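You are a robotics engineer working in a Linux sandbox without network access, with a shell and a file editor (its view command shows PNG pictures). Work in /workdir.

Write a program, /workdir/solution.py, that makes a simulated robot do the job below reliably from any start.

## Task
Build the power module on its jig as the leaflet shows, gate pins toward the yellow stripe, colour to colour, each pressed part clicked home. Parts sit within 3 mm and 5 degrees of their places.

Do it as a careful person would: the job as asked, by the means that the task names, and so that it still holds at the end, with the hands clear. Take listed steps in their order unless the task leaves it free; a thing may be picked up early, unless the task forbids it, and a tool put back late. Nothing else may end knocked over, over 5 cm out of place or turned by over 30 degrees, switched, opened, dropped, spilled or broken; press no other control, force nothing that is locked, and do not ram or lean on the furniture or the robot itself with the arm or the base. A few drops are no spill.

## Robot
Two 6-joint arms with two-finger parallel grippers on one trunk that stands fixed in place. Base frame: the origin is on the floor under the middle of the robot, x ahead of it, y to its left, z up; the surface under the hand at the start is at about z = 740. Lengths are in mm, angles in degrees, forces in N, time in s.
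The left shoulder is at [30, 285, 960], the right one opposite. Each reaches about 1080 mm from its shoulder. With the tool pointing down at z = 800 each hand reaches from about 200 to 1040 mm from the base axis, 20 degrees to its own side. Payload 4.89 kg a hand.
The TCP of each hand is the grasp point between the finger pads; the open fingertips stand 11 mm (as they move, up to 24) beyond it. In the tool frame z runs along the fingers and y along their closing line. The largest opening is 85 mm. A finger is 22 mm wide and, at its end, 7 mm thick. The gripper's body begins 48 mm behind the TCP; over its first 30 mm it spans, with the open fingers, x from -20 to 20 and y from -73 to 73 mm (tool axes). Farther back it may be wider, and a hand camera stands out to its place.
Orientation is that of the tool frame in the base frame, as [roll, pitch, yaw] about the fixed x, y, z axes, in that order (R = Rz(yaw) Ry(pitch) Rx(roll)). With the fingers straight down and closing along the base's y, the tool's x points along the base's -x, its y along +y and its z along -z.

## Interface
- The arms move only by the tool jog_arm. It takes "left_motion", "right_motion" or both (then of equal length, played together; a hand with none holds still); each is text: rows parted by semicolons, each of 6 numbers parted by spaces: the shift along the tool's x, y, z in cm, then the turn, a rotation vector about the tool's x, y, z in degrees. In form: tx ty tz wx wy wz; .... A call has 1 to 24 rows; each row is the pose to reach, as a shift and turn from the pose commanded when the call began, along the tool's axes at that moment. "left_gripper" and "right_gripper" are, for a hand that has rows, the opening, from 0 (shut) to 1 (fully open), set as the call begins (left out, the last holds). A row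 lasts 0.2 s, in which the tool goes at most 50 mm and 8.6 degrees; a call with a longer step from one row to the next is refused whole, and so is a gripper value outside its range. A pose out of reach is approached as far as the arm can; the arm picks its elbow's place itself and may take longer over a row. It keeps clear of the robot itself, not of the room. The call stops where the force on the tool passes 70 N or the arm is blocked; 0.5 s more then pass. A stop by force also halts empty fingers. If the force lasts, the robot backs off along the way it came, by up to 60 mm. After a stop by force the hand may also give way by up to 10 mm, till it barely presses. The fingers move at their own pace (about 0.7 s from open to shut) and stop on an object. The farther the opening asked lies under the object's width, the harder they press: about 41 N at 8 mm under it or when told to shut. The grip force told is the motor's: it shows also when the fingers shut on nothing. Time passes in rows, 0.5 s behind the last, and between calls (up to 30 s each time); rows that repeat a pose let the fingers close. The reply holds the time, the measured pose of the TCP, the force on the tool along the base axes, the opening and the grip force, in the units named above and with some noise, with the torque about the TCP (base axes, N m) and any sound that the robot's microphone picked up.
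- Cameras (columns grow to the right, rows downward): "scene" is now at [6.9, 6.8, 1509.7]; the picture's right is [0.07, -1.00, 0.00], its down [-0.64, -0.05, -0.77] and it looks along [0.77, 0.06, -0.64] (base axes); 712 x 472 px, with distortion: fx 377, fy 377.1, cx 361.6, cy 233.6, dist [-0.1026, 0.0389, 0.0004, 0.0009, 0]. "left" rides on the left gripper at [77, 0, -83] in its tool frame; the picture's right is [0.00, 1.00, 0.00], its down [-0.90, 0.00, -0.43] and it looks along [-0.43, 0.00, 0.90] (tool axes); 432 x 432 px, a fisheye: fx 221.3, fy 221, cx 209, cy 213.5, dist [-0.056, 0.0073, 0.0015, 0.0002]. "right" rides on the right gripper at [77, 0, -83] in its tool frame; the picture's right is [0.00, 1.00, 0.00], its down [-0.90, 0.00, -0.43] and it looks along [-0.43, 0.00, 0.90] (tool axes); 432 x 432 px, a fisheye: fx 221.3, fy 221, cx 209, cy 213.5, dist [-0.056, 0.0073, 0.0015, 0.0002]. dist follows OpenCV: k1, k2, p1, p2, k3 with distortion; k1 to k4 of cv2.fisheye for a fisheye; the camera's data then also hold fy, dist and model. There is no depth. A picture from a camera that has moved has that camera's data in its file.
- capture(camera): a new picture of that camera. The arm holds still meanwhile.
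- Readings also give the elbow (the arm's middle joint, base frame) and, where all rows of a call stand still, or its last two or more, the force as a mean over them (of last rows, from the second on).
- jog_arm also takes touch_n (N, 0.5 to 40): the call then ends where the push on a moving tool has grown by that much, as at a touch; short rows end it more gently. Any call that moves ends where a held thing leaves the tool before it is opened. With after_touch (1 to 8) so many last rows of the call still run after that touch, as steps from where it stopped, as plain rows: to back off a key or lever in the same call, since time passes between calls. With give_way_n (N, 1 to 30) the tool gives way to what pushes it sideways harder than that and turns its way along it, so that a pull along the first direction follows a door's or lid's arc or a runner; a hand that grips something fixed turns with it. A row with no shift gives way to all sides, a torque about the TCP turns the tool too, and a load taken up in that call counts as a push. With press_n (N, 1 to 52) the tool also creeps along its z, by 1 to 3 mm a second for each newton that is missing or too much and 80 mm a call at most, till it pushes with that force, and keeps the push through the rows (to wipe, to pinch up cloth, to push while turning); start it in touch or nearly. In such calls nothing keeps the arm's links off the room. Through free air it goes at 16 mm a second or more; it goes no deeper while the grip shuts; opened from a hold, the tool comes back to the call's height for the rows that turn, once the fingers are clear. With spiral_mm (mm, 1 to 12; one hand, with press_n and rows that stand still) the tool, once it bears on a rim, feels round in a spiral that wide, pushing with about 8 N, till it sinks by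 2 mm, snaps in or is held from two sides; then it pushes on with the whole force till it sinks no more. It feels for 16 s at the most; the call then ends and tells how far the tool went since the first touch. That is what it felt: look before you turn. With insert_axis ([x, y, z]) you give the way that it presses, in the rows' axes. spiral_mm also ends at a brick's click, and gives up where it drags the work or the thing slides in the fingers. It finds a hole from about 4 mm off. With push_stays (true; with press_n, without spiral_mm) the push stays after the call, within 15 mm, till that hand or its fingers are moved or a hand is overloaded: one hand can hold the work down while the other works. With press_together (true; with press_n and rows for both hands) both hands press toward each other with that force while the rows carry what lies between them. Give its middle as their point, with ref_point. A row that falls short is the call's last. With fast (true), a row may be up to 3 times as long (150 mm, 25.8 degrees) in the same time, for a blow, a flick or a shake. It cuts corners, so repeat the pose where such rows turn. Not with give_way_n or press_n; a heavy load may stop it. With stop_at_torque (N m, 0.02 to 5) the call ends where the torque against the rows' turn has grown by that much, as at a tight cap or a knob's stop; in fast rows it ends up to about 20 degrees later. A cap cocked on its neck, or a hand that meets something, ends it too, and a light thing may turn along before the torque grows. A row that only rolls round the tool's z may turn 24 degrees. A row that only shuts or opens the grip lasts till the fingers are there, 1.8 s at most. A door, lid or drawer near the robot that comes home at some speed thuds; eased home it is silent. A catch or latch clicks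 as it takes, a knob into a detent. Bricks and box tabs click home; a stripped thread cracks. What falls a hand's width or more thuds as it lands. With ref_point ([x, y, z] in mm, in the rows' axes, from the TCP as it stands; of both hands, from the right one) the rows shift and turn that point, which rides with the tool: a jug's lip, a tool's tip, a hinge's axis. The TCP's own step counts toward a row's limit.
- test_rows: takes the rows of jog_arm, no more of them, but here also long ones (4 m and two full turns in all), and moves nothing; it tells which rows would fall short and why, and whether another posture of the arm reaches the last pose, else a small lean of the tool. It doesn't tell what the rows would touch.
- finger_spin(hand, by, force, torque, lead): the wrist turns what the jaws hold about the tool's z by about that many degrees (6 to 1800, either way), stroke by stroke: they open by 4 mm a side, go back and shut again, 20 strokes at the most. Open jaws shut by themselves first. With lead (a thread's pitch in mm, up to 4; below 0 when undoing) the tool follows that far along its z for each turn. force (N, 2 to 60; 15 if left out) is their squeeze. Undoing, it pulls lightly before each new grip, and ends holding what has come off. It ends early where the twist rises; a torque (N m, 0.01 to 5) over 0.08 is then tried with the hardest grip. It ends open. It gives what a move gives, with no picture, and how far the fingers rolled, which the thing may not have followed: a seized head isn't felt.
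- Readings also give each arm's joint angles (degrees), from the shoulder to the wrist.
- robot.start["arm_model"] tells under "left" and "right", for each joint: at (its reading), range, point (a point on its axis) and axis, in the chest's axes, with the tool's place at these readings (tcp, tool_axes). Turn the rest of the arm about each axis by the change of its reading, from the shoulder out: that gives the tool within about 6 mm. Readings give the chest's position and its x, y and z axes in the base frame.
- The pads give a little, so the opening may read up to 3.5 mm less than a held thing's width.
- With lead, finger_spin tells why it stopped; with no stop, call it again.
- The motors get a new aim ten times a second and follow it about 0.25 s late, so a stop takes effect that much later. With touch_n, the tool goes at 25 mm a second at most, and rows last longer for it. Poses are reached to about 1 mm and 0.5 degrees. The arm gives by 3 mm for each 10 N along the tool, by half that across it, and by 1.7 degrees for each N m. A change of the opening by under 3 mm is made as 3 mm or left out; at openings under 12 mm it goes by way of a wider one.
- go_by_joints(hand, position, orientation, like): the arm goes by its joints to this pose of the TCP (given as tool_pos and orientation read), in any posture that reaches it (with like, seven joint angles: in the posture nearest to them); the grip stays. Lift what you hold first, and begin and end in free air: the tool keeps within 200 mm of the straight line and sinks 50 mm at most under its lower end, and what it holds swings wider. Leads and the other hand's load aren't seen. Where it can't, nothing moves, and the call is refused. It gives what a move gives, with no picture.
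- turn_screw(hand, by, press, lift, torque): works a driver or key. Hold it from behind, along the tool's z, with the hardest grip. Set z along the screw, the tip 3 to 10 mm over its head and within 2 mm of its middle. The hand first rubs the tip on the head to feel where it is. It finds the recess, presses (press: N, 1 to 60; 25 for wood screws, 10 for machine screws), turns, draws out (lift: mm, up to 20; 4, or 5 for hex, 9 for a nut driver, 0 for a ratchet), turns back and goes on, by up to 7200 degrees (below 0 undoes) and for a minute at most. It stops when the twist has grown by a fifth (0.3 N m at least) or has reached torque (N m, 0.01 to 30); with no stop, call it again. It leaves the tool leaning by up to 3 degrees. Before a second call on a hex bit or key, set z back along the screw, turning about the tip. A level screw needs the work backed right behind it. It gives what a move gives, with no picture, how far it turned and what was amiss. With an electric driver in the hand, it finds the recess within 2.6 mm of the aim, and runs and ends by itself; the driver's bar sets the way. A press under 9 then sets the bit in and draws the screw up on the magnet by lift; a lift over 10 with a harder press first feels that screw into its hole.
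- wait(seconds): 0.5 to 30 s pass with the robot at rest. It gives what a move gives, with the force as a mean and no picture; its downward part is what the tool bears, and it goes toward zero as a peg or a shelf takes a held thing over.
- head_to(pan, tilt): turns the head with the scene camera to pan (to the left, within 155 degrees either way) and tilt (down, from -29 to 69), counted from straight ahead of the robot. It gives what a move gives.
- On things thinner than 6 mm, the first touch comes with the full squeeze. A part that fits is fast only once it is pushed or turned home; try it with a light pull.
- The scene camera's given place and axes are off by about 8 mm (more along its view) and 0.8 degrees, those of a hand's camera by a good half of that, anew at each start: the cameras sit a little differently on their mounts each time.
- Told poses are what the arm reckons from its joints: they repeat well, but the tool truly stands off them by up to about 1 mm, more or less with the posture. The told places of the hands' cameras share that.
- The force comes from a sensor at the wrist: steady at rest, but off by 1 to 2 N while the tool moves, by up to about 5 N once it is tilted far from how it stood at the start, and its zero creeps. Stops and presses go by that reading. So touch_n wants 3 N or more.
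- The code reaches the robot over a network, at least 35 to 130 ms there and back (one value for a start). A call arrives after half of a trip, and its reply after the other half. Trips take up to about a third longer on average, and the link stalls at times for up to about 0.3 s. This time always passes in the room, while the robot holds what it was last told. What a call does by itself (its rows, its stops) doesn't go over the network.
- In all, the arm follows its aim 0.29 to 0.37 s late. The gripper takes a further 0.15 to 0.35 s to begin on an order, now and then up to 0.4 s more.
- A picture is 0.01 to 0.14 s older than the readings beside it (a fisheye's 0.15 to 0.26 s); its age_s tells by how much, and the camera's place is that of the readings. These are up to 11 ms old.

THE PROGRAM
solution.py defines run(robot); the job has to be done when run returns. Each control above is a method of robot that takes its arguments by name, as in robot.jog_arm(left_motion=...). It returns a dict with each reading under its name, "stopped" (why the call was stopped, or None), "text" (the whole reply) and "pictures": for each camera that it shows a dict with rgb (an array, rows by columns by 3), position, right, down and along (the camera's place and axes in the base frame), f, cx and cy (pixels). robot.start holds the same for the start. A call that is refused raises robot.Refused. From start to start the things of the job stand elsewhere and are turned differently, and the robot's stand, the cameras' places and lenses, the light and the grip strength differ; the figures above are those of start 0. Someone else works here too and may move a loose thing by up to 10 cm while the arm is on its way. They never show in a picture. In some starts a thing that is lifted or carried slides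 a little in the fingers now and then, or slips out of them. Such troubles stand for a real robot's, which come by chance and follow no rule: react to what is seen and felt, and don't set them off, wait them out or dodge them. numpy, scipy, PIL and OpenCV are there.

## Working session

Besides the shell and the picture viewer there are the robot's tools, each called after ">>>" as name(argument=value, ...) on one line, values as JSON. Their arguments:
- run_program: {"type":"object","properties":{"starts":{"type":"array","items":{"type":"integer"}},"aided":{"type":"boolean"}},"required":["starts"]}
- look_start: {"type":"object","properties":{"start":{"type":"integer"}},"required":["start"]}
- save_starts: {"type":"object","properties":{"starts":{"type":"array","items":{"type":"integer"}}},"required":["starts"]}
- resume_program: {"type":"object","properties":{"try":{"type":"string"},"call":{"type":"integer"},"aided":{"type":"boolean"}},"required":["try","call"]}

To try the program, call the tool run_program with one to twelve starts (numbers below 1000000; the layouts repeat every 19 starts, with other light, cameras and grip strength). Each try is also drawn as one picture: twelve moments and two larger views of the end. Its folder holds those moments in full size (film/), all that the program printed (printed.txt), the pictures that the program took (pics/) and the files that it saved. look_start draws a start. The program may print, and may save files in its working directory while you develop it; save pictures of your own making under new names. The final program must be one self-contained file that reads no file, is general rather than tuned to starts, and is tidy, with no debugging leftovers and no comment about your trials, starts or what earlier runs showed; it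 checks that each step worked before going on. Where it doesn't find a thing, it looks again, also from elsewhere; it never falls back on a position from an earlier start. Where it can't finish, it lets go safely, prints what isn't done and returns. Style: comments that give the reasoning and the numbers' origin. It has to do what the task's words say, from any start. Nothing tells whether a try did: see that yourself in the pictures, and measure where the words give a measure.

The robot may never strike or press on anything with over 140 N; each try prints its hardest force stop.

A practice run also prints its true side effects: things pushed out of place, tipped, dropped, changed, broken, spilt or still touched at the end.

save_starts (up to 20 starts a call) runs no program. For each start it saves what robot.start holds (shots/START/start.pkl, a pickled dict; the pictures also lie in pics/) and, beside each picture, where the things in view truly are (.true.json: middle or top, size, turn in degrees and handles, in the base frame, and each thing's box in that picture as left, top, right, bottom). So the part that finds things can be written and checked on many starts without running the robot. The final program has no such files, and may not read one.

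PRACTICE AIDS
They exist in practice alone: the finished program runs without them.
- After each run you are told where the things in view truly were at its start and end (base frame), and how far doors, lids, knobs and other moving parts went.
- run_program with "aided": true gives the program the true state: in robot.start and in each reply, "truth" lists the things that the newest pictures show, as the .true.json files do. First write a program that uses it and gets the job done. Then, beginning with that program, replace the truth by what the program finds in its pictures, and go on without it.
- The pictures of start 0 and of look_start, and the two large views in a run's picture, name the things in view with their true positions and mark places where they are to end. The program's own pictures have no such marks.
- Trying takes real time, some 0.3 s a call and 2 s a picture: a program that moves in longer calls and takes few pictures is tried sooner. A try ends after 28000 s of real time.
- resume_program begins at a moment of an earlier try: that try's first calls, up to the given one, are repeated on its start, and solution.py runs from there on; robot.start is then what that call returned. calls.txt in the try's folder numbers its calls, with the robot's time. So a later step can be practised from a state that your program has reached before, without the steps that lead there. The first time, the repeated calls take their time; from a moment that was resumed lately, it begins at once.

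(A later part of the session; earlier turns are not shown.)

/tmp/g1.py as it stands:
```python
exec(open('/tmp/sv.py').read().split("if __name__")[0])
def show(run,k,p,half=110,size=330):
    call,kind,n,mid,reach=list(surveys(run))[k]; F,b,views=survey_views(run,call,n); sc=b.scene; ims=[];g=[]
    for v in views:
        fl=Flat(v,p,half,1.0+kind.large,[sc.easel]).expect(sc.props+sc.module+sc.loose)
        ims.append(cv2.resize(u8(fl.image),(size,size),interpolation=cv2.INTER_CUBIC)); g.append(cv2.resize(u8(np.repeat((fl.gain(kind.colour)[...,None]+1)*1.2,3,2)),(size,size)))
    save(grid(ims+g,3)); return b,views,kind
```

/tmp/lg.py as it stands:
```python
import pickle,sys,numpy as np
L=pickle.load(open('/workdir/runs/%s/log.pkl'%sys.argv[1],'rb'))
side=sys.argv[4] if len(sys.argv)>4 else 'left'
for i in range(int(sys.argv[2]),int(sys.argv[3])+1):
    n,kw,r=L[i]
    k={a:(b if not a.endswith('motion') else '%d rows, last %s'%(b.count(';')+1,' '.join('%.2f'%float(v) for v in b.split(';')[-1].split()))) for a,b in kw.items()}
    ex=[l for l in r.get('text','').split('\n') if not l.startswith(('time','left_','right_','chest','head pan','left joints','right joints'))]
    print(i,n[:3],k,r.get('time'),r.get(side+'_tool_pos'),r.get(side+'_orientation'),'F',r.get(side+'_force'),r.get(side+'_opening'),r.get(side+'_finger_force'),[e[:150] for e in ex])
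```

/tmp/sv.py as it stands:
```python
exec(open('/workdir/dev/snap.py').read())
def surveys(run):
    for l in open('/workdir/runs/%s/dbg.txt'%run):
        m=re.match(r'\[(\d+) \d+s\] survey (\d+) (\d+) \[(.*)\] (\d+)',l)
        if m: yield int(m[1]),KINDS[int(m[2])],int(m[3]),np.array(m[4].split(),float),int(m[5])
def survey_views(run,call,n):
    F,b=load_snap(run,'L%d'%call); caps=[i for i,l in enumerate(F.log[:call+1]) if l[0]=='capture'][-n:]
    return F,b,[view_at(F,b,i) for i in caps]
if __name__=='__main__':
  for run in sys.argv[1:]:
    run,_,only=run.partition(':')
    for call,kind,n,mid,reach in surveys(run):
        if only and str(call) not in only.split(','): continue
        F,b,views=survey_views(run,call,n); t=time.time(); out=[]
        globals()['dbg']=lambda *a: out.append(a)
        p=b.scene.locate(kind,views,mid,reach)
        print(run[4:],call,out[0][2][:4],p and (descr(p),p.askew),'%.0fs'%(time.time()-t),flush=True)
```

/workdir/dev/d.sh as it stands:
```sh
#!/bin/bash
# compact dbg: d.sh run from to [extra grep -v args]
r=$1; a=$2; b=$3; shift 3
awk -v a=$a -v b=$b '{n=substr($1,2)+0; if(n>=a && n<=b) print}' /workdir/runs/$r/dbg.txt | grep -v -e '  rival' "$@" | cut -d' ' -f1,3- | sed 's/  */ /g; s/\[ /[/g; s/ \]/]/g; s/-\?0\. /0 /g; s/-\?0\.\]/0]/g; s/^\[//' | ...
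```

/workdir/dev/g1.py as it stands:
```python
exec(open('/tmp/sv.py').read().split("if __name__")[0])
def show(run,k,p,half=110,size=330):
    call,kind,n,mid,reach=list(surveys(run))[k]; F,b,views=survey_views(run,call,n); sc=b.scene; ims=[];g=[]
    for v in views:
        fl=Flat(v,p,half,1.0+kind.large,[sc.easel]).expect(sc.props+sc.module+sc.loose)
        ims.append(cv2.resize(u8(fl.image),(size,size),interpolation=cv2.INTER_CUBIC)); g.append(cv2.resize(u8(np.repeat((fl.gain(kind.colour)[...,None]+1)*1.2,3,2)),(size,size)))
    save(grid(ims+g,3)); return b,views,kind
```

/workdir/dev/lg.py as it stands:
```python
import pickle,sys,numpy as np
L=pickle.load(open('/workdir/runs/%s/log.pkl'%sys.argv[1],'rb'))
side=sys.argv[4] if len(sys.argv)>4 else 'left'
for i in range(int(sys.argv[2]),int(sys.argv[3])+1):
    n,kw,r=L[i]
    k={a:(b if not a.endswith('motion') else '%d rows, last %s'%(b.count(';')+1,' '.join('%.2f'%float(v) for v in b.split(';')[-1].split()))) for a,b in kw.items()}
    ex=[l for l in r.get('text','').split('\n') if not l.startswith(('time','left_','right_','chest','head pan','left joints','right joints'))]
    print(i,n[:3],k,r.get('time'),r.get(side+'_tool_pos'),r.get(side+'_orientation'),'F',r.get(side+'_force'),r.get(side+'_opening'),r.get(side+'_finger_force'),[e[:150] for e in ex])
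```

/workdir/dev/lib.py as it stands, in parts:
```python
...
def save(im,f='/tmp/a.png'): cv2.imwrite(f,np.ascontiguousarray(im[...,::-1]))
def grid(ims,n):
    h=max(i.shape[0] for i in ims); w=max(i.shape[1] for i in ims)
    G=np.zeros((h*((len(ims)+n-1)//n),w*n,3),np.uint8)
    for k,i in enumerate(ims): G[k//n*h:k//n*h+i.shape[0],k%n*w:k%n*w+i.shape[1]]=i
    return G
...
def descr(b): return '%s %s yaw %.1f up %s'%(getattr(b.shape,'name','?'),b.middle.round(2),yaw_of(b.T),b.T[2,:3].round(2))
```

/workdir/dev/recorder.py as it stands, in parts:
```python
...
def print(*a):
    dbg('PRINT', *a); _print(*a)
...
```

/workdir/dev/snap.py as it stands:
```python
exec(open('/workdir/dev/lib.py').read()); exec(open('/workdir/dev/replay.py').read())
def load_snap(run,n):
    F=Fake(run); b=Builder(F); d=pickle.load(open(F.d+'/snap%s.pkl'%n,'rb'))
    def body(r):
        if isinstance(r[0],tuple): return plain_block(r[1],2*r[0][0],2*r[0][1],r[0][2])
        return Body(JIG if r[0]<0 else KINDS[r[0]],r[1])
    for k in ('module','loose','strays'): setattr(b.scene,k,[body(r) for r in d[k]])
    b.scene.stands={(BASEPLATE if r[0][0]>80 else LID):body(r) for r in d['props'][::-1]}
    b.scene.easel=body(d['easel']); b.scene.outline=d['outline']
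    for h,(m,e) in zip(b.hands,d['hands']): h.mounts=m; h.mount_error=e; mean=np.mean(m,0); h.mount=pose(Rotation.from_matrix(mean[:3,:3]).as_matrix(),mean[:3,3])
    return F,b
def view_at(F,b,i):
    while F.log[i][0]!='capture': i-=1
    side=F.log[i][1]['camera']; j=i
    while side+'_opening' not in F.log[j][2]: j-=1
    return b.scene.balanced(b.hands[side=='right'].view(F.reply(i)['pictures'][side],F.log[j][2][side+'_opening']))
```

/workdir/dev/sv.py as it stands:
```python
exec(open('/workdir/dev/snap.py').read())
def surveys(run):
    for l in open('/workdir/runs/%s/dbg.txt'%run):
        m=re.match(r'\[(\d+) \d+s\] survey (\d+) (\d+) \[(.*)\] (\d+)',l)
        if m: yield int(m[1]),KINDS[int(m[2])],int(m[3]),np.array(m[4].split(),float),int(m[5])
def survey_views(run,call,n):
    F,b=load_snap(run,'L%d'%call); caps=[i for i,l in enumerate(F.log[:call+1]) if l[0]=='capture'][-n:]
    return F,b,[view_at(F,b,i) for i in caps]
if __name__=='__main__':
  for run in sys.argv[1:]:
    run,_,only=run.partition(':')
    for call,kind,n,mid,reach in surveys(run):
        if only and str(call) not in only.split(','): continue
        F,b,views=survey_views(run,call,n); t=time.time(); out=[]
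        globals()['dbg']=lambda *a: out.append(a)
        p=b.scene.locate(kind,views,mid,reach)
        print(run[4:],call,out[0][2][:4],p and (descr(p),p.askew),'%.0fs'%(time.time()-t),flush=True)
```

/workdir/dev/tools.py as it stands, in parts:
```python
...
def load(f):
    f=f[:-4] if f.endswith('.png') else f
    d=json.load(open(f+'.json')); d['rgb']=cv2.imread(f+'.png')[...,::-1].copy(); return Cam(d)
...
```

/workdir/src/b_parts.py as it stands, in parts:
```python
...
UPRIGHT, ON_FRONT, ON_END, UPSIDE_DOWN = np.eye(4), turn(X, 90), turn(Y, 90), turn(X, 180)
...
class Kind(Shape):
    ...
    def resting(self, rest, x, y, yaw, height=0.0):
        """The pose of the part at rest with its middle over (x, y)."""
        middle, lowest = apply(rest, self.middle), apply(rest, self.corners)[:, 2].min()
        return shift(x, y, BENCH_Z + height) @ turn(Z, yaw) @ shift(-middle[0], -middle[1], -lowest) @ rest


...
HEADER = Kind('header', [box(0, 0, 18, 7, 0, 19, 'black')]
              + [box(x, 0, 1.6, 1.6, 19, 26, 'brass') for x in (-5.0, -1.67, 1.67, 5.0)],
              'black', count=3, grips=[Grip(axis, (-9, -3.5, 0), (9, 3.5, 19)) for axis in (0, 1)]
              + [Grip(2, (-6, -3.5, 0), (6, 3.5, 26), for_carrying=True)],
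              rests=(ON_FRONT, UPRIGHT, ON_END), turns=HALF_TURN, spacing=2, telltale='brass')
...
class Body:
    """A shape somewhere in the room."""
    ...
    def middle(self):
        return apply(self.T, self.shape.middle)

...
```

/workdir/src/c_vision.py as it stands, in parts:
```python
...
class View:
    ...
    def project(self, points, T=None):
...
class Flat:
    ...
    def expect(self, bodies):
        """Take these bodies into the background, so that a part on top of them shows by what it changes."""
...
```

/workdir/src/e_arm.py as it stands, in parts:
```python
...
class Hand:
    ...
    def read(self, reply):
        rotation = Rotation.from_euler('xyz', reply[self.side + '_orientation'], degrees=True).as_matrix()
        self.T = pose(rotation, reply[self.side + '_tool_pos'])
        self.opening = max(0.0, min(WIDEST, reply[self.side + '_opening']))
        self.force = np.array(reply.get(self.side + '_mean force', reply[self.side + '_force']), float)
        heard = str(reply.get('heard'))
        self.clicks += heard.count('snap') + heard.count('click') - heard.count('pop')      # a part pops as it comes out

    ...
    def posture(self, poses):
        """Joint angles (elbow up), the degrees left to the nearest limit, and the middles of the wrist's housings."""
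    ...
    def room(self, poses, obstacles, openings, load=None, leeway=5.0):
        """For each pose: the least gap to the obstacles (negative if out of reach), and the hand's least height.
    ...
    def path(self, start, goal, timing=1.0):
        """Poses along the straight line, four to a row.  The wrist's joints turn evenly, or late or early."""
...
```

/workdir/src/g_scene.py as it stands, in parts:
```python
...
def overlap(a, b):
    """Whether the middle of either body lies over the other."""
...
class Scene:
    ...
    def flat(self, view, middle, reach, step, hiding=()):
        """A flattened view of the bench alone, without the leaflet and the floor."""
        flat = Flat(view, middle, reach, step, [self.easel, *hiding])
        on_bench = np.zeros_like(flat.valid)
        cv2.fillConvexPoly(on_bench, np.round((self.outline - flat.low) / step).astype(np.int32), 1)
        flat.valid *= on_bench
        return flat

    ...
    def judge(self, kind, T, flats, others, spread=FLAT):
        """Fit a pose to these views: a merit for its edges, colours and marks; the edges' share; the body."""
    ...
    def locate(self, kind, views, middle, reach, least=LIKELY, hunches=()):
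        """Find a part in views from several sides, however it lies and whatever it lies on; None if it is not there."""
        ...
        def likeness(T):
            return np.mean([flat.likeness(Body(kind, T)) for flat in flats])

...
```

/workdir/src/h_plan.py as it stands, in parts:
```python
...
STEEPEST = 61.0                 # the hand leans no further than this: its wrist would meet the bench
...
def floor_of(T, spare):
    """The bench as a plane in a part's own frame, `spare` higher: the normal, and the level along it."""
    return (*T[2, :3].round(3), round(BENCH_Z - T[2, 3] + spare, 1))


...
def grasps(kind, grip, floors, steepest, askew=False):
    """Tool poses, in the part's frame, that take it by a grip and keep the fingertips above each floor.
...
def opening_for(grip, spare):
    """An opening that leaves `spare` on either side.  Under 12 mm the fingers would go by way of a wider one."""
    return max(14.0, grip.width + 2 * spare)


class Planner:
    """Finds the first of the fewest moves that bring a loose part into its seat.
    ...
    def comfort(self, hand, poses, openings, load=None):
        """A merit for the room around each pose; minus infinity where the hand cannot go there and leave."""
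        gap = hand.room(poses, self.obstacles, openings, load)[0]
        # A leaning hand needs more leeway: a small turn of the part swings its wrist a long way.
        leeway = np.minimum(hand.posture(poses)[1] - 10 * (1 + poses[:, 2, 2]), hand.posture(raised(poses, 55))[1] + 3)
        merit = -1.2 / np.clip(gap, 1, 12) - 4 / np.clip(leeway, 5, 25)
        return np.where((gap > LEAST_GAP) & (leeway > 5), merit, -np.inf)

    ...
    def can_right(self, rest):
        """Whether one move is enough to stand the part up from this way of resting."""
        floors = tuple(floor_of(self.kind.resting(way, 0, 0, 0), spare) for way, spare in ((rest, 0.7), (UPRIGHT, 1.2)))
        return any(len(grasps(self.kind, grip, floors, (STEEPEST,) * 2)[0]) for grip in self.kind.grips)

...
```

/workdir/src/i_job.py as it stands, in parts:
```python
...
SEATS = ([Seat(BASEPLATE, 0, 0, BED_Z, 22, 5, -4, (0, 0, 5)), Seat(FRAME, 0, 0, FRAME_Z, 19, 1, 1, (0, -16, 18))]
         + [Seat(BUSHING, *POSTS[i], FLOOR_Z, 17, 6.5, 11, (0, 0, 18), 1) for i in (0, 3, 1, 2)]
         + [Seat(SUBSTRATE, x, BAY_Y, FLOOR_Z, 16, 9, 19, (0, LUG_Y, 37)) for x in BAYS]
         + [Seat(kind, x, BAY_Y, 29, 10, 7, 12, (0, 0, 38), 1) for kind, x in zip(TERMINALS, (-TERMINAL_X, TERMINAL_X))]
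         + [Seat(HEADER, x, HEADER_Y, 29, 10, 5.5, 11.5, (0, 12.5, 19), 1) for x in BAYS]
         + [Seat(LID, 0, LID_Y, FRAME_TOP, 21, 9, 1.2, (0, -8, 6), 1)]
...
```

```bash
cd /workdir && cat > /tmp/v3.py <<'E'
exec(open('/tmp/sv.py').read().split("if __name__")[0])
run=sys.argv[1]; k=int(sys.argv[2]); p=np.array(sys.argv[3].split(','),float); half=int(sys.argv[4]) if len(sys.argv)>4 else 90
call,kind,n,mid,reach=list(surveys(run))[k]; F,b,views=survey_views(run,call,n); ims=[]
for v in views:
    c=v.project(p); im=cv2.getRectSubPix(v.image,(2*half,2*half),tuple(c)); ims.append(cv2.resize(u8(im),(480,480),interpolation=cv2.INTER_CUBIC))
save(grid(ims,3)); print(call,kind.name,mid,reach)
E
python3 /tmp/v3.py 026_start44 1 828,104,775 130
```

```text
97 baseplate [828.26 104.49 775.01] 30
```

View /tmp/a.png

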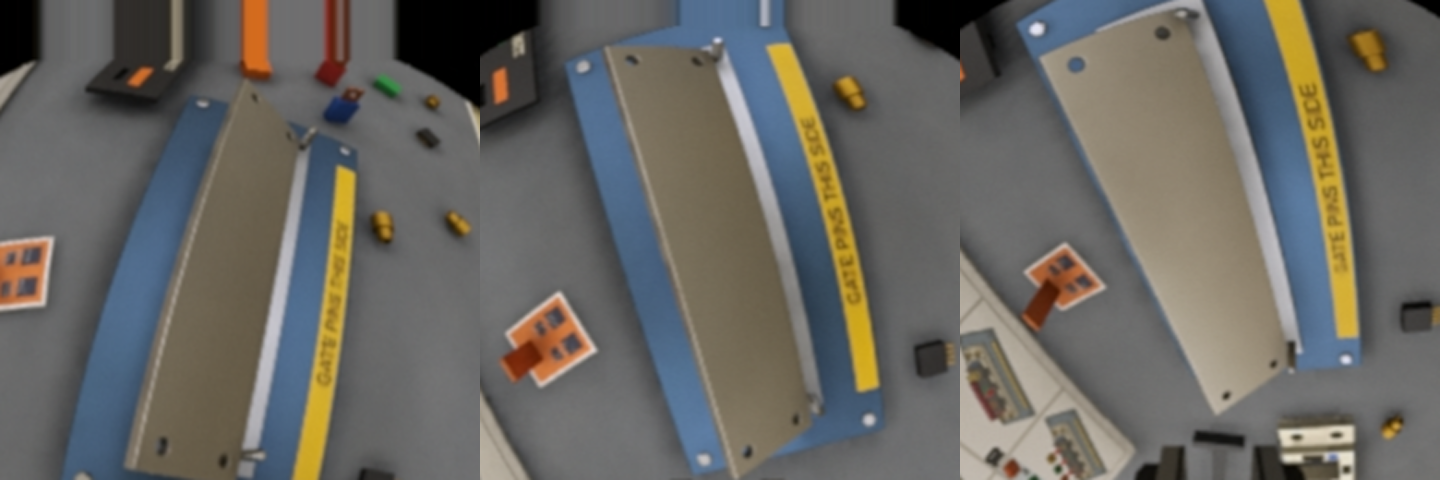

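```bash
cd /workdir && grep -n -e '=====' runs/026_start40/dbg.txt | tail -4; grep -n '=====' runs/026_start42/dbg.txt | tail -4; a=$(grep '===== 17' runs/026_start40/dbg.txt | cut -d' ' -f1 | tr -d '['); b=$(grep '===== 18' runs/026_start40/dbg.txt | cut -d' ' -f1 | tr -d '['); dev/d.sh 026_start40 $a $b -e found -e dropped -e stray | tail -32; echo; a=$(grep '===== 16' runs/026_start42/dbg.txt | cut -d' ' -f1 | tr -d '['); b=$(grep '===== 17' runs/026_start42/dbg.txt | cut -d' ' -f1 | tr -d '['); dev/d.sh 026_start42 $a $b -e found -e dropped -e stray | tail -22; grep -A2 review runs/026_start4[02]/dbg.txt | cut -c1-250
```

```text
547:[677 1330s] ===== 15 orange cover
597:[750 1486s] ===== 16 green cover
667:[826 1624s] ===== 17 yellow cover
715:[890 1763s] ===== 18 shorting bar
625:[687 1401s] ===== 15 orange cover
673:[737 1488s] ===== 16 green cover
715:[785 1604s] ===== 17 yellow cover
766:[831 1684s] ===== 18 shorting bar
826 ===== 17 yellow cover
826 plan yellow cover stops 2 left w 22.0 lean 7.5 7.5 to [704.75 -7.77 745.5] merit 4.25 109
830 plan yellow cover stops 2 left w 22.0 lean 7.5 7.5 to [704.75 -7.77 745.5] merit 4.25 109
832 hover fit True [1.6] 1.92 [912. 37.71 745.5]
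834 at grasp [0.64 0.11 -0.17] [-0.12 0 -0.13]
840 set down 0.2 [0.6 -0.4 0.6]
842 plan yellow cover stops 1 right w 22.0 lean 52.5 37.5 to [700 -16. 740] merit 2.55 18
845 plan yellow cover stops 1 right w 22.0 lean 52.5 37.5 to [700 -16. 740] merit 2.55 18
848 hover fit True [1.53] 2.0 [701.09 -15.92 745.5]
850 at grasp [0.07 0.54 0.14] [0.37 0 0.02]
856 set down -0.3 [1. 1.2 1.9]
858 plan yellow cover stops 0 right w 11.0 lean 0.0 0.0 to [835.24 -43.73 785.] merit 2.27 2
860 plan yellow cover stops 0 right w 11.0 lean 0.0 0.0 to [835.24 -43.73 785.] merit 2.27 2
862 hover fit True [1.54 1.28] 1.97 [699.74 -15.46 749.5]
864 at grasp [-0.04 0.16 -0.4] [-0.1 0.1 -0.24]
868 module 0.87 [0.15 0.12 0] 0.14
869 INJECT low [42.2 14.9 77.5]
877 survey 7 3 [835.56 -43.79 817.4] 110
877 located yellow cover [1.42 1.31 1.31 1.31 1.12 1.12] [835.68 -43.18 795.61] [0 0 1.]
877 -> 1.42 True [835.72 -43.26 794.5] 84.02
883 survey 7 3 [835.72 -43.26 794.5] 30
883 located yellow cover [1.38 1.3 1.3 1.3 1.3 1.3] [835.5 -43.17 795.67] [0 0 1.]
883 -> 1.38 True [835.44 -43.14 794.5] 83.81
885 module 0.86 [-0.2 0.34 0] 0.11
889 heard snap
889 press 30 True 0.32 [-5.04 -2.04 23.26] lean 0 4.0 clicks 1
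890 ===== 18 shorting bar
890 plan shorting bar stops 0 right w 11.0 lean 0.0 0.0 to [797.58 -1.01 788.] merit 2.23 2

737 plan green cover stops 1 left w 22.0 lean 45.0 45.0 to [700 -76. 740] merit 0.94 15
740 plan green cover stops 1 left w 22.0 lean 45.0 45.0 to [700 -76. 740] merit 0.88 15
742 hover fit True [1.56] 1.59 [918.97 -103.27 745.5]
744 at grasp [-0.18 -0.24 0.23] [-0.09 -0.1 -0.12]
750 set down 0.2 [3.6 -1.5 -0.6]
752 plan green cover stops 0 right w 11.0 lean 0.0 0.0 to [835.34 -49.89 785.] merit 2.27 2
755 plan green cover stops 0 right w 11.0 lean 0.0 0.0 to [835.34 -49.89 785.] merit 2.27 2
757 hover fit True [1.48 1.25] 1.96 [700.07 -76.28 749.5]
759 at grasp [-0.12 0.14 -0.7] [-0.1 0 -0.07]
763 module 0.92 [0.35 -0.02 0] -0.07
764 INJECT low [0 14.9 77.5]
772 survey 6 3 [836.06 -50.26 817.7] 110
772 located green cover [1.34 1.3 1.3 1.3 1.17 1.17] [835.25 -50.23 795.46] [0 0 1.]
772 -> 1.34 True [835.24 -50.12 794.5] 93.5
778 survey 6 3 [835.24 -50.12 794.5] 30
778 located green cover [1.29 1.23 1.23 1.23 1.21 1.21] [835.19 -50.23 795.37] [0 0 1.]
778 -> 1.29 True [835.22 -50.25 794.5] 94.35
780 module 0.94 [-0.03 -0.09 0] 0.05
784 heard snap
784 press 30 True -0.58 [-6.97 -2.09 23.27] lean 0 4.0 clicks 1
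785 ===== 17 yellow cover
785 plan yellow cover stops 1 right w 22.0 lean 52.5 37.5 to [760 -256. 740] merit 2.34 20
runs/026_start40/dbg.txt:[955 1884s] review [[  0.    52.    68.    76.    74.    70.     0.     0.     0.    53.    68.     0.     0.     0.   103.    70.    65.    70.    93.  ]
runs/026_start40/dbg.txt- [  0.     0.92   0.87   0.82   0.84   0.93   0.     0.     0.     0.72   0.74   0.     0.     0.     1.     0.94   1.     0.61   0.97]]
runs/026_start40/dbg.txt-[955 1884s] PRINT The module is built.
--
runs/026_start42/dbg.txt:[868 1765s] review [[  0.    52.    69.    76.    75.    69.     0.     0.     0.    53.    69.     0.     0.     0.   103.    70.    64.    70.    93.  ]
runs/026_start42/dbg.txt- [  0.     0.92   0.86   0.66   0.81   0.87   0.     0.     0.     0.79   0.77   0.     0.     0.     0.99   0.94   0.75   1.     0.98]]
runs/026_start42/dbg.txt-[868 1765s] PRINT The module is built.
```

```bash
cd /workdir && for r in 49 47 48 45 46; do echo "--- $r"; a=$(grep 'INJECT\|slipped' runs/026_start$r/dbg.txt | tail -1 | cut -d' ' -f1 | tr -d '['); dev/d.sh 026_start$r $a $((a+75)) -e found -e '  dropped' -e stray | head -22; done
```

```text
--- 49
91 INJECT any [0 0 58.7]
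91 PRINT dropped frame on purpose
100 survey 0 3 [820.14 0.54 798.4] 110
100 located frame [0.52 0.52 0.5 0.29 0.26 0.26] [631.22 -21.75 778.57] [0 0.85 0.52]
100 -> 0.52 True [631.22 -21.75 778.57] -89.59
107 survey 0 3 [631.22 -21.75 778.57] 30
107 located frame [0.47 0.47 0.45 0.45 0.3 0.3] [578.2 -9.93 749.] [0 0 1.]
120 survey 0 3 [819.84 70.65 740] 80
120 located frame [0.52 0.52 0.48 0.48 0.48 0.48] [584.58 -43.82 749.] [0 0 1.]
128 survey 0 3 [820.37 -69.35 740] 80
128 located frame [0.7 0.7 0.61 0.58 0.54 0.54] [625.43 19.45 770.98] [0.01 0.8 0.59]
128 -> 0.7 True [625.43 19.45 770.98] -89.41
135 survey 0 3 [625.43 19.45 770.98] 30
135 located frame [0.45 0.45 0.45 0.45 0.4 0.4] [577.3 106.31 749.] [0 0 1.]
--- 47
520 INJECT over [0 6.2 85.7]
520 PRINT dropped lid on purpose
530 survey 2 3 [896.64 -51.79 743.] 45
530 located lid [1.13 1.13 1.13 1.13 0.81 0.81] [892.05 -49.52 749.] [-0.01 -0.29 0.96]
530 -> 1.13 True [892.05 -49.52 749.] -97.38
530 plan push right [892.05 -49.52 749.] [7.73 2.07 0] 30.0
535 PRINT the lid has to be pushed into the open first
542 survey 2 3 [899.77 -47.08 749.] 45
542 located lid [1.1 1.1 1.1 0.82 0.82 0.81] [892.3 -49.37 749.59] [-0.01 -0.29 0.96]
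542 -> 1.1 True [892.3 -49.37 749.59] -97.28
542 plan push right [892.3 -49.37 749.59] [5.66 5.66 0] 0.0
547 PRINT the lid has to be pushed into the open first
554 survey 2 3 [897.75 -43.55 749.59] 45
554 located lid [1.11 1.11 1.11 1. 0.79 0.79] [892.3 -49.66 749.62] [0 -0.29 0.96]
554 -> 1.11 True [892.3 -49.66 749.62] -97.29
554 plan push right [892.3 -49.66 749.62] [5.66 5.66 0] 0.0
559 PRINT the lid has to be pushed into the open first
566 survey 2 3 [897.55 -44.25 749.62] 45
566 located lid [1.11 1.1 1.1 1.1 0.83 0.83] [892.49 -49.51 749.37] [-0.01 -0.29 0.96]
566 -> 1.11 True [892.49 -49.51 749.37] -97.27
566 plan push right [892.49 -49.51 749.37] [5.66 5.66 0] 0.0
571 PRINT the lid has to be pushed into the open first
--- 48
1002 INJECT over [0 -22.9 85.1]
1002 PRINT dropped shorting bar on purpose
1011 survey 3 3 [848.59 50.07 825.02] 110
1011 located shorting bar [1.42 1.42 1.42 1.29 1.29 1.29] [863.73 21.69 790.5] [0 1. 0]
1011 -> 1.42 True [863.73 21.69 790.5] -97.35
1017 survey 3 3 [863.73 21.69 790.5] 30
1017 located shorting bar [1.46 1.43 1.43 1.33 1.33 1.3] [863.72 21.58 790.5] [0 1. 0]
1017 -> 1.46 True [863.72 21.58 790.5] -97.22
1017 plan push right [863.72 21.58 790.5] [-2.07 7.73 0] 15.0
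1024 PRINT the shorting bar has to be pushed into the open first
1032 survey 3 3 [861.8 29.63 790.5] 45
1032 located shorting bar [1.45 1.45 1.44 1.29 1.29 1.27] [863.73 21.3 790.5] [0 1. 0]
1032 -> 1.45 True [863.73 21.3 790.5] -97.26
1032 plan push right [863.73 21.3 790.5] [-2.07 7.73 0] 15.0
1038 PRINT the shorting bar has to be pushed into the open first
1046 survey 3 3 [861.9 29.53 790.5] 45
1046 located shorting bar [1.43 1.43 1.43 1.29 1.29 1.28] [863.75 21.51 790.5] [0 1. 0]
1046 -> 1.43 True [863.75 21.51 790.5] -97.21
1046 plan push right [863.75 21.51 790.5] [-2.07 7.73 0] 15.0
1052 PRINT the shorting bar has to be pushed into the open first
1060 survey 3 3 [861.5 29.03 790.5] 45
1060 located shorting bar [1.43 1.43 1.43 1.31 1.31 1.22] [863.88 21.53 790.5] [0 1. 0]
--- 45
317 INJECT over [88. 16. 58.]
317 PRINT dropped bushing on purpose
326 survey 10 3 [836.36 -38.44 798.05] 110
326 located bushing [1.24 1.23 1.23 1.13 1.13 1.13] [814.73 3.17 769.9] [0 1. 0]
326 -> 1.24 True [814.73 3.17 769.9] 91.65
333 survey 10 3 [814.73 3.17 769.9] 30
333 located bushing [1.15 1.13 1.13 1.03 1.03 1.03] [814.86 3.61 769.9] [0 1. 0]
333 -> 1.15 True [814.86 3.61 769.9] 90.61
340 survey 10 3 [814.86 3.61 769.9] 45
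340 located bushing [1.18 1.18 1.18 1.08 1.08 1.08] [814.88 3.68 769.9] [0 1. 0]
340 -> 1.18 True [814.88 3.68 769.9] 91.07
347 survey 10 3 [814.88 3.68 769.9] 45
347 located bushing [1.19 1.18 1.18 1.11 1.11 1.11] [814.81 3.67 769.9] [0 1. 0]
347 -> 1.19 True [814.81 3.67 769.9] 90.22
354 survey 10 3 [814.81 3.67 769.9] 45
354 located bushing [1.19 1.19 1.19 1.1 1.1 1.1] [814.91 3.57 769.9] [0 1. 0]
354 -> 1.19 True [814.91 3.57 769.9] 91.25
361 survey 10 3 [814.91 3.57 769.9] 45
361 located bushing [1.18 1.18 1.18 1.09 1.09 1.09] [814.89 3.51 769.9] [0 1. 0]
361 -> 1.18 True [814.89 3.51 769.9] 90.86
367 survey 10 3 [814.89 3.51 769.9] 45
367 located bushing [1.17 1.17 1.17 1.1 1.1 1.1] [814.83 3.7 769.9] [0 1. 0]
--- 46
641 INJECT over [42.2 -22.9 61.]
641 PRINT dropped header on purpose
650 survey 11 3 [847.04 57.36 800.9] 110
650 located header [0.19 0.19 -0.3] [814.12 32.55 756.89] [0.63 -0.05 0.78]
662 survey 11 3 [869.99 169.37 740] 80
662 located header [] None None
668 survey 11 3 [869.8 29.37 740] 80
668 located header [0.84 0.84 0.15 0.15 0.03 0.03] [820.86 32.4 763.] [0 0 1.]
668 -> 0.84 True [820.86 32.4 763.] 160.59
674 survey 11 3 [820.86 32.4 763.] 30
674 located header [-0.47 -0.47 -0.47 -0.47] [812.05 32.94 755.86] [-0.02 -0.22 0.97]
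```

```bash
cd /workdir && cat > /tmp/v4.py <<'E'
exec(open('/tmp/sv.py').read().split("if __name__")[0])
ims=[]
for a in sys.argv[1:]:
    run,c,p,half=a.split(':'); p=np.array(p.split(','),float); half=int(half)
    call,kind,n,mid,reach=[s for s in surveys(run) if s[0]==int(c)][0]; F,b,views=survey_views(run,call,n)
    for v in (views+views)[:3]:
        im=cv2.getRectSubPix(v.image,(2*half,2*half),tuple(v.project(p))); ims.append(cv2.resize(u8(im),(330,330),interpolation=cv2.INTER_CUBIC))
save(grid(ims,3))
E
python3 /tmp/v4.py 026_start49:100:820,0,770:130 026_start47:530:892,-50,749:100 026_start48:1017:864,22,790:90 026_start45:333:815,3,770:50 026_start46:674:821,33,763:45
```

```text
(no output)
```

View /tmp/a.png

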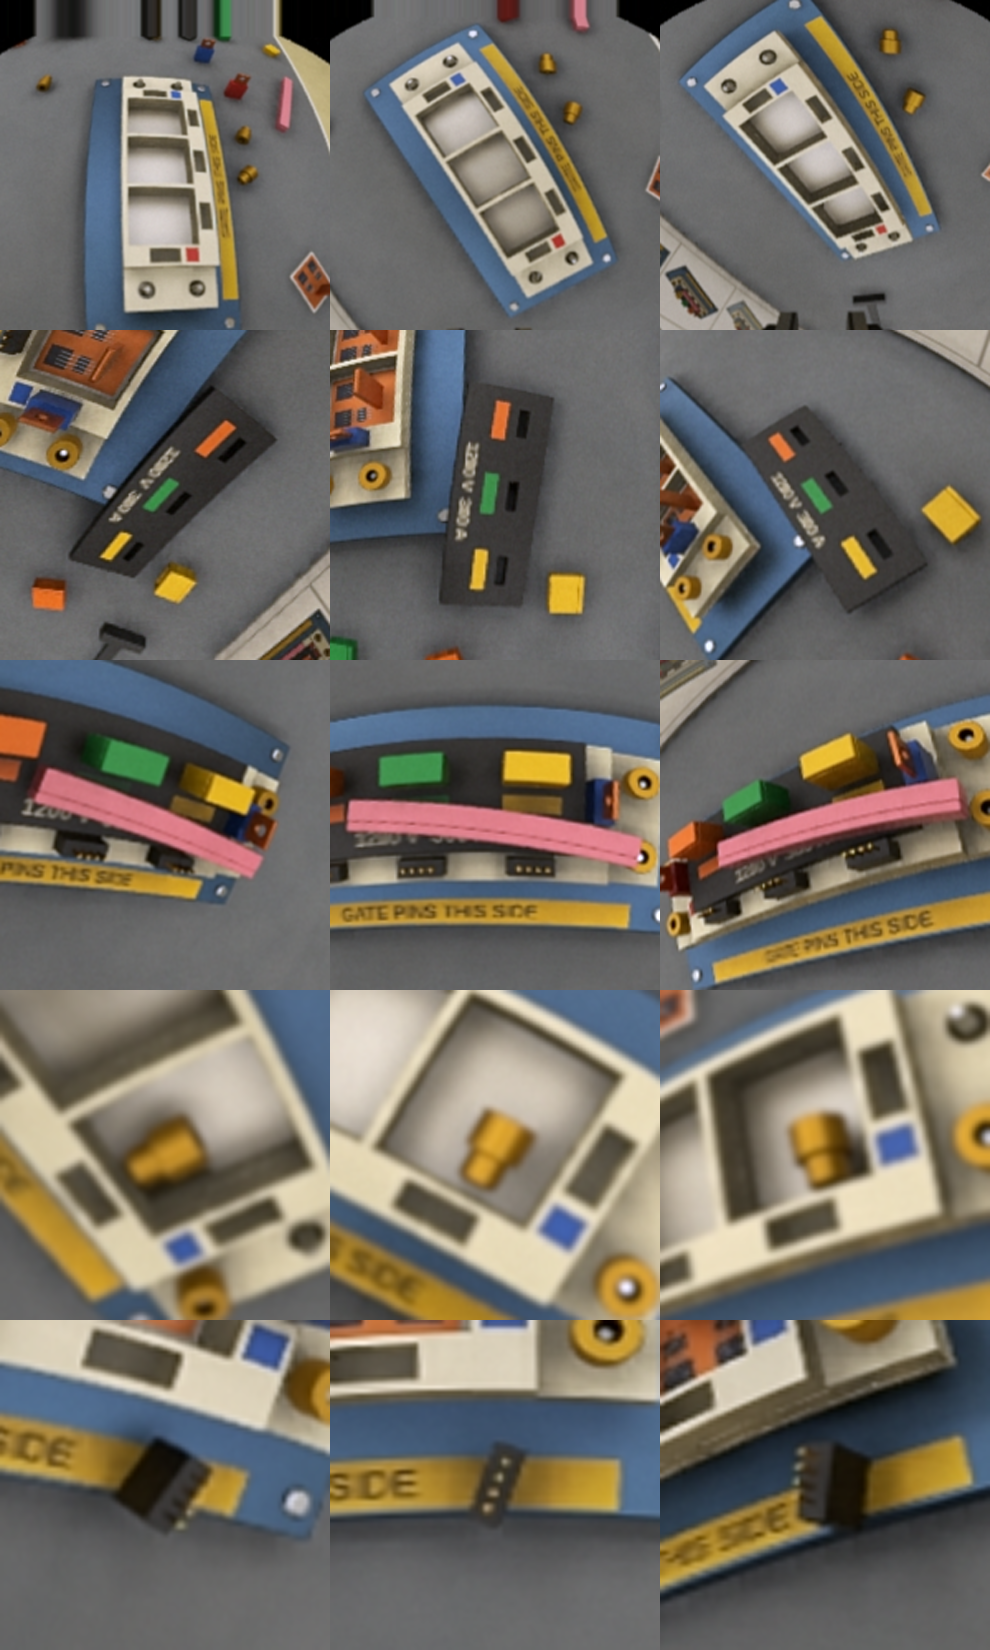

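```bash
cd /workdir && cat dev/lib.py | head -60; cat > /tmp/why.py <<'E'
exec(open('/tmp/sv.py').read().split("if __name__")[0])
import os
def case(run,c):
    call,kind,n,mid,reach=[s for s in surveys(run) if s[0]==int(c)][0]; f='/tmp/case_%s_%s.pkl'%(run,c)
    if os.path.exists(f):
        F,b=load_snap(run,'L%d'%call); T,ask=pickle.load(open(f,'rb')); p=Body(kind,T); p.askew=ask; p.surveyed=True
    else:
        F,b,views=survey_views(run,call,n); p=b.scene.locate(kind,views,mid,reach); pickle.dump((p.T,p.askew),open(f,'wb'))
    b.scene.loose.append(p); b.scene.strays=[s for s in b.scene.strays if not overlap(s,p)]
    return b,p,SEATS[len(b.scene.module)-1]
def why(b,p,seat):
    P=Planner(b.scene,b.hands,p,seat); kind=p.shape; T=p.T
    print(kind.name,p.middle.round(1),T[2,:3].round(2),'strays',[s.middle.round() for s in b.scene.strays])
    for gi,grip in enumerate(kind.grips):
        for ri,rest in enumerate(kind.rests):
            floors=(floor_of(T,0.7),floor_of(kind.resting(rest,0,0,0),1.2)); poses,m=grasps(kind,grip,floors,(STEEPEST,)*2,True)
            if not len(poses): continue
            for h in b.hands:
                gap=h.room(T@poses,P.obstacles,(grip.width,opening_for(grip,2.5)),leeway=-90)[0]; lee=h.posture(T@poses)[1]; ok=lee>5
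                print(' grip',gi,'rest',ri,P.can_right(rest),h.side,len(poses),'reach',ok.sum(),'best gap %.1f / in reach %.1f'%(gap.max(),gap[ok].max(initial=-9)),'comf',np.isfinite(P.comfort(h,T@poses,(grip.width,opening_for(grip,2.5)))).sum())
if __name__=='__main__':
    for a in sys.argv[1:]: why(*case(*a.split(':')))
E
python3 /tmp/why.py 026_start47:530 026_start48:1017 026_start45:333 026_start44:97
```

```text
import re,glob,os,pickle,json,time,sys
for _f in sorted(glob.glob('/workdir/src/*.py')): exec(compile(open(_f).read(),_f,'exec'))
np.set_printoptions(precision=2,suppress=True,linewidth=170)
def loadpic(f):
    f=f[:-4] if f.endswith('.png') else f
    d=json.load(open(f+'.json')); d['rgb']=cv2.imread(f+'.png')[...,::-1].copy(); return d
def save(im,f='/tmp/a.png'): cv2.imwrite(f,np.ascontiguousarray(im[...,::-1]))
def grid(ims,n):
    h=max(i.shape[0] for i in ims); w=max(i.shape[1] for i in ims)
    G=np.zeros((h*((len(ims)+n-1)//n),w*n,3),np.uint8)
    for k,i in enumerate(ims): G[k//n*h:k//n*h+i.shape[0],k%n*w:k%n*w+i.shape[1]]=i
    return G
def u8(im): return np.ascontiguousarray(np.clip(im*105,0,255).astype(np.uint8))
def overlay(view,bodies,others=(),centre=None,half=None,size=400,text='',reach=1.5):
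    px=view.project(apply(bodies[0].T,bodies[0].shape.corners))
    c=(px.min(0)+px.max(0))/2 if centre is None else centre
    h=max(np.ptp(px,axis=0).max()*.7,25) if half is None else half
    k=size/2/h; M=np.array([[k,0,size/2-k*c[0]],[0,k,size/2-k*c[1]]])
    im=u8(cv2.warpAffine(view.image,M,(size,size),flags=cv2.INTER_CUBIC))
    for b in bodies:
        e=Edges(view,b,[o for o in list(others)+list(bodies) if o is not b],reach); p=view.project(apply(b.T,e.points))@M[:,:2].T+M[:,2]
        for q,w,er in zip(p,e.weights,e.errors(b.T)): cv2.circle(im,(int(q[0]*16),int(q[1]*16)),20,(0,255,0) if w>0 and abs(er)<1 else (255,0,255),-1,cv2.LINE_AA,4)
    cv2.putText(im,text,(3,15),0,.5,(255,255,0),1,cv2.LINE_AA); return im
def yaw_of(T):
    a=T[:3,0] if abs(T[2,0])<.7 else -T[:3,2]
    return math.degrees(math.atan2(a[1],a[0]))
def descr(b): return '%s %s yaw %.1f up %s'%(getattr(b.shape,'name','?'),b.middle.round(2),yaw_of(b.T),b.T[2,:3].round(2))
lid [892.1 -49.5 749. ] [-0.01 -0.29  0.96] strays []
 grip 0 rest 0 True left 12 reach 0 best gap 4.3 / in reach -9.0 comf 0
 grip 0 rest 0 True right 12 reach 0 best gap 4.3 / in reach -9.0 comf 0
shorting bar [863.7  21.6 790.5] [0. 1. 0.] strays [array([1173., -101.,  759.]), array([1152.,  302.,  759.])]
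 grip 1 rest 0 False left 954 reach 524 best gap 1.3 / in reach 0.7 comf 0
 grip 1 rest 0 False right 954 reach 450 best gap 1.3 / in reach 1.3 comf 2
 grip 1 rest 2 True left 1050 reach 868 best gap -1.0 / in reach -1.0 comf 0
 grip 1 rest 2 True right 1050 reach 0 best gap -1.0 / in reach -9.0 comf 0
bushing [814.9   3.6 769.9] [0. 1. 0.] strays []
 grip 0 rest 0 True left 698 reach 452 best gap 0.0 / in reach 0.0 comf 0
 grip 0 rest 0 True right 698 reach 452 best gap 0.0 / in reach 0.0 comf 0
 grip 0 rest 1 True left 332 reach 0 best gap -1.0 / in reach -9.0 comf 0
 grip 0 rest 1 True right 332 reach 0 best gap -1.0 / in reach -9.0 comf 0
 grip 0 rest 2 False left 108 reach 108 best gap -1.0 / in reach -1.0 comf 0
 grip 0 rest 2 False right 108 reach 108 best gap -1.0 / in reach -1.0 comf 0
 grip 1 rest 1 True left 172 reach 0 best gap -2.0 / in reach -9.0 comf 0
 grip 1 rest 1 True right 172 reach 0 best gap -2.0 / in reach -9.0 comf 0
 grip 1 rest 2 False left 56 reach 37 best gap -2.0 / in reach -2.0 comf 0
 grip 1 rest 2 False right 56 reach 56 best gap -2.0 / in reach -2.0 comf 0
 grip 3 rest 1 True left 172 reach 0 best gap -2.0 / in reach -9.0 comf 0
 grip 3 rest 1 True right 172 reach 0 best gap -2.0 / in reach -9.0 comf 0
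 grip 3 rest 2 False left 56 reach 56 best gap -2.0 / in reach -2.0 comf 0
 grip 3 rest 2 False right 56 reach 37 best gap -2.0 / in reach -2.0 comf 0
 grip 4 rest 0 True left 764 reach 594 best gap 0.0 / in reach 0.0 comf 0
 grip 4 rest 0 True right 764 reach 582 best gap 0.0 / in reach 0.0 comf 0
baseplate [828.3 104.4 775.3] [-0.    0.63  0.77] strays [array([916., 419., 759.]), array([921., 417., 759.]), array([981., 290., 759.])]
 grip 0 rest 0 True left 10 reach 10 best gap 0.0 / in reach 0.0 comf 0
 grip 0 rest 0 True right 10 reach 10 best gap 0.0 / in reach 0.0 comf 0
```

```bash
cd /workdir && python3 /tmp/lg.py 026_start47 532 536 right | cut -c1-260;  python3 /tmp/lg.py 026_start47 545 548 right | cut -c1-260; python3 /tmp/lg.py 026_start48 1021 1025 right | cut -c1-260; python3 /tmp/lg.py 026_start48 1035 1039 right | cut -c1-260; grep -h 'plan push' runs/02[3-6]*/dbg.txt | wc -l; grep -c 'plan push' runs/02[0-6]*/dbg.txt | grep -v ':0'
```

```text
532 jog {'right_motion': '2 rows, last 0.27 -0.24 0.61 -0.02 0.00 0.01'} 998.6 [847.3, -70.4, 815.1] [158.1, 21.0, -169.1] F [0.9, -1.0, -0.2] 0.0 30.3 []
533 jog {'touch_n': 3.5, 'right_motion': '6 rows, last 0.91 -0.85 2.15 0.02 -0.03 -0.01'} 1000.6 [846.4, -70.1, 790.4] [158.1, 20.9, -169.1] F [0.7, -1.3, 0.8] 0.0 30.7 []
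534 jog {'touch_n': 3.5, 'right_motion': '6 rows, last 0.42 -0.43 1.04 0.02 -0.06 -0.02'} 1002.5 [846.8, -70.3, 778.5] [158.1, 21.0, -169.1] F [0.4, -1.2, 0.1] 0.0 30.5 []
535 jog {'touch_n': 7.0, 'right_motion': '3 rows, last -0.74 -0.05 0.29 0.02 -0.03 -0.01'} 1003.8 [854.5, -67.8, 778.5] [158.1, 20.9, -169.1] F [1.1, -1.5, -0.1] 0.0 30.8 []
536 jog {'right_motion': '2 rows, last -1.85 1.79 -4.46 0.00 -0.00 -0.00'} 1004.9 [854.2, -67.9, 829.3] [158.1, 20.9, -169.1] F [0.4, -2.1, -0.7] 0.0 30.8 []
545 jog {'touch_n': 3.5, 'right_motion': '8 rows, last 0.01 0.01 3.48 -0.03 0.07 -0.00'} 1035.8 [841.8, -99.3, 776.4] [-179.9, 0.2, -135.0] F [0.5, -0.5, 0.5] 0.0 30.6 []
546 jog {'touch_n': 3.5, 'right_motion': '6 rows, last -0.02 -0.01 1.18 -0.03 0.07 -0.00'} 1037.7 [842.4, -99.1, 765.4] [179.7, -0.1, -135.0] F [-0.3, 0.3, -0.5] 0.0 30.9 []
547 jog {'touch_n': 7.0, 'right_motion': '3 rows, last -0.80 -0.00 0.01 0.10 -0.03 -0.00'} 1039.0 [847.9, -93.4, 764.5] [179.7, -0.1, -135.0] F [-0.1, -0.6, -1.0] 0.0 30.6 []
548 jog {'right_motion': '2 rows, last 0.00 0.01 -6.55 0.00 -0.00 0.00'} 1040.1 [847.9, -93.3, 830.7] [179.7, -0.1, -135.0] F [-0.6, -0.4, -0.7] 0.0 30.4 []
1021 jog {'right_motion': '2 rows, last 0.15 0.11 0.58 0.01 0.05 0.00'} 2158.7 [875.9, -45.5, 827.4] [-174.5, 14.1, -164.3] F [0.2, -1.7, 1.0] 0.0 35.2 []
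1022 jog {'touch_n': 3.5, 'right_motion': '2 rows, last 0.07 0.02 0.27 0.01 0.05 0.00'} 2159.9 [875.8, -45.5, 824.7] [-174.5, 14.1, -164.3] F [0.5, -1.7, 1.1] 0.0 34.9 []
1023 jog {'touch_n': 3.5, 'right_motion': '6 rows, last 0.29 0.10 1.15 0.01 0.05 0.00'} 2161.8 [876.1, -45.3, 813.3] [-174.5, 14.1, -164.3] F [0.1, -1.4, 1.0] 0.0 35.3 []
1024 jog {'touch_n': 7.0, 'right_motion': '3 rows, last 0.01 0.78 -0.06 0.01 0.05 0.00'} 2163.2 [873.9, -37.8, 812.6] [-174.5, 14.1, -164.3] F [-0.1, -2.0, 0.7] 0.0 35.1 []
1025 jog {'right_motion': '1 rows, last -0.42 -0.16 -1.68 -0.00 0.00 0.00'} 2164.1 [874.1, -38.0, 830.2] [-174.6, 13.7, -164.3] F [0.3, -1.3, 0.6] 0.0 35.1 []
1035 jog {'right_motion': '18 rows, last -35.55 57.41 13.23 3.57 -14.65 -14.98', 'right_gripper': 0.0} 2207.7 [875.1, -45.3, 827.7] [-174.4, 13.9, -164.3] F [0.2, -2.2, 0.7] 0.0 35.2 []
1036 jog {'touch_n': 3.5, 'right_motion': '2 rows, last 0.06 -0.01 0.29 -0.02 -0.02 0.01'} 2208.8 [876.1, -46.3, 824.7] [-174.4, 13.9, -164.3] F [-0.7, -1.7, 0.5] 0.0 35.1 []
1037 jog {'touch_n': 3.5, 'right_motion': '6 rows, last 0.29 0.12 1.15 -0.02 -0.02 0.01'} 2210.8 [876.0, -46.0, 813.3] [-174.4, 13.9, -164.3] F [-0.4, -1.8, 0.8] 0.0 34.9 []
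1038 jog {'touch_n': 7.0, 'right_motion': '3 rows, last 0.00 0.79 -0.06 -0.02 -0.02 0.01'} 2212.1 [874.0, -37.9, 812.3] [-174.4, 13.9, -164.3] F [-0.6, -2.1, 0.8] 0.0 35.1 []
1039 jog {'right_motion': '1 rows, last -0.43 -0.17 -1.71 0.00 -0.00 -0.00'} 2213.1 [873.8, -38.2, 830.9] [-174.4, 13.9, -164.3] F [-0.2, -2.4, 0.0] 0.0 35.4 []
40
runs/023_start0/dbg.txt:1
runs/024_start28/dbg.txt:4
runs/025_start27/dbg.txt:4
runs/026_start47/dbg.txt:16
runs/026_start48/dbg.txt:15
```

```bash
cd /workdir && for r in 024_start28 025_start27; do a=$(grep 'plan push' runs/$r/dbg.txt | head -1 | cut -d' ' -f1 | tr -d '['); echo "-- $r"; dev/d.sh $r $((a-22)) $((a+45)) -e found -e '  dropped' -e stray -e located | head -30; done
```

```text
-- 024_start28
395 plan header stops 0 left w 7.0 lean 0.0 0.0 to [797.59 50.02 769.] merit 1.78 2
397 tracked 0.76
397 plan header stops 0 left w 7.0 lean 0.0 0.0 to [797.59 50.02 769.] merit 1.78 2
399 hover fit True [1.15] 1.5 [700.29 151.72 753.]
401 at grasp False [-0.11 -0.02 -0.05] [0.2 0.3 0.06]
405 module 0.96 [0.26 -0.03 0] 0.15
407 feel [-0.24 0.2 8.7] F [1.6 -0.3 2.] o 7.2
408 heard snap
408 spiral [-0.1, -0.1, -0.8] | heard: snap [0.05 -0.17 -0.3] F [0.18 0.15 5.48] o 6.8
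414 press 30 True 0.02 -0.48 [-6.53 3.37 24.84] lean 0 9.0 clicks 1
415 ===== 13 header
416 plan push right [1045.29 -216.73 743.5] [-42.5 11.39 0] 30.0
420 plan push right [1045.68 -216.46 743.5] [-42.5 11.39 0] 30.0
424 PRINT the header has to be pushed into the open first
431 survey 11 3 [1033.16 -214.26 743.5] 45
431 -> 1.1 False [1037.11 -213.28 743.5] -12.69
431 plan push right [1037.11 -213.28 743.5] [-38.11 22. 0] 30.0
437 PRINT the header has to be pushed into the open first
444 survey 11 3 [1021.6 -204.33 743.5] 45
444 -> 1.11 False [1024.67 -205.61 743.5] -13.2
444 plan push right [1024.67 -205.61 743.5] [-27.71 16. 0] 30.0
450 PRINT the header has to be pushed into the open first
457 survey 11 3 [999.07 -190.51 743.5] 45
457 -> 1.12 False [1004.7 -192.19 743.5] -38.86
457 plan header stops 1 right w 18.0 lean 45.0 45.0 to [712. -100 740] merit 0.46 19
-- 025_start27
198 feel [0.08 0.33 1.76] F [-0.1 0.6 0.8] o 14.0
204 heard snap
204 press 30 True 0.02 [-4.44 0.55 23.82] lean 0 1.0 clicks 1
205 ===== 5 bushing
206 plan bushing stops 2 right w 13.8 lean 7.5 7.5 to [755.79 -47.5 746.9] merit 4.34 167
209 plan bushing stops 2 right w 13.8 lean 7.5 7.5 to [755.79 -47.5 746.9] merit 4.36 167
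211 hover fit True [1.17] 1.75 [878.49 -49.6 746.9]
213 at grasp [0.39 0.12 0.58] [0.08 0 0.13]
216 PRINT the bushing slipped out of the fingers
219 plan push right [832.24 -36.42 749.05] [-54.09 -14.49 0] 30.0
221 plan push right [832.62 -36.29 749.05] [-54.09 -14.49 0] 30.0
225 PRINT the bushing has to be pushed into the open first
232 survey 10 3 [778.68 -50.71 749.05] 45
232 -> 1.28 True [784.58 -46.75 747.77] 121.61
232 plan push left [784.58 -46.75 747.77] [-56. 0 0] 0.0
237 PRINT the bushing has to be pushed into the open first
245 survey 10 3 [729.4 -46.5 747.77] 45
245 -> 1.28 True [735.65 -46.8 748.06] 114.18
245 plan push left [735.65 -46.8 748.06] [-27.71 16. 0] 0.0
250 PRINT the bushing has to be pushed into the open first
258 survey 10 3 [708.02 -30.45 748.06] 45
260 plan bushing stops 2 right w 13.8 lean 45.0 45.0 to [736. -43. 746.9] merit 2.45 135
262 plan bushing stops 2 right w 13.8 lean 45.0 45.0 to [736. -43. 746.9] merit 2.44 135
264 hover fit True [1.08 0.97] 1.49 [714.64 -33.14 749.05]
```

```bash
cd /workdir && cp -r src /tmp/src_026 && cat > /tmp/t46.py <<'E'
exec(open('/tmp/g1.py').read())
k=[s[0] for s in surveys('026_start46')].index(674)
b,views,kind=show('026_start46',k,np.array([821,33,763.]),50)
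sc=b.scene; T=HEADER.resting(UPRIGHT,820.86,32.4,160.59,10)
flats=[sc.flat(v,T[:3,3],110,1.0).expect(sc.props+sc.module+sc.loose) for v in views]
print([f.likeness(Body(kind,T)) for f in flats],[f.likeness(Body(kind,T),'brass') for f in flats], sc.judge(kind,T,flats,sc.bodies)[:2])
print([descr(x) for x in sc.loose],[x.middle for x in sc.props])
E
python3 /tmp/t46.py
```

```text
[np.float64(0.14914438840450747), np.float64(-0.13516359179431855), np.float64(0.13654676940151836)] [np.float64(0.16711649783821994), np.float64(0.09328279671845613), np.float64(0.26401534777009084)] (np.float64(0.7257789260079911), np.float64(0.7210884353741497))
['lid [ 907.45 -203.21  755.  ] yaw -87.3 up [0. 0. 1.]', 'shorting bar [ 944.64 -303.52  746.  ] yaw 164.8 up [0. 0. 1.]', 'green cover [ 846.57 -247.5   745.5 ] yaw 159.1 up [0. 1. 0.]', 'orange cover [ 725.15 -156.98  745.5 ] yaw 49.0 up [0. 1. 0.]', 'yellow cover [771.51 141.82 745.5 ] yaw -28.7 up [0. 1. 0.]'] [array([914.35, 436.77, 746.  ])]
```

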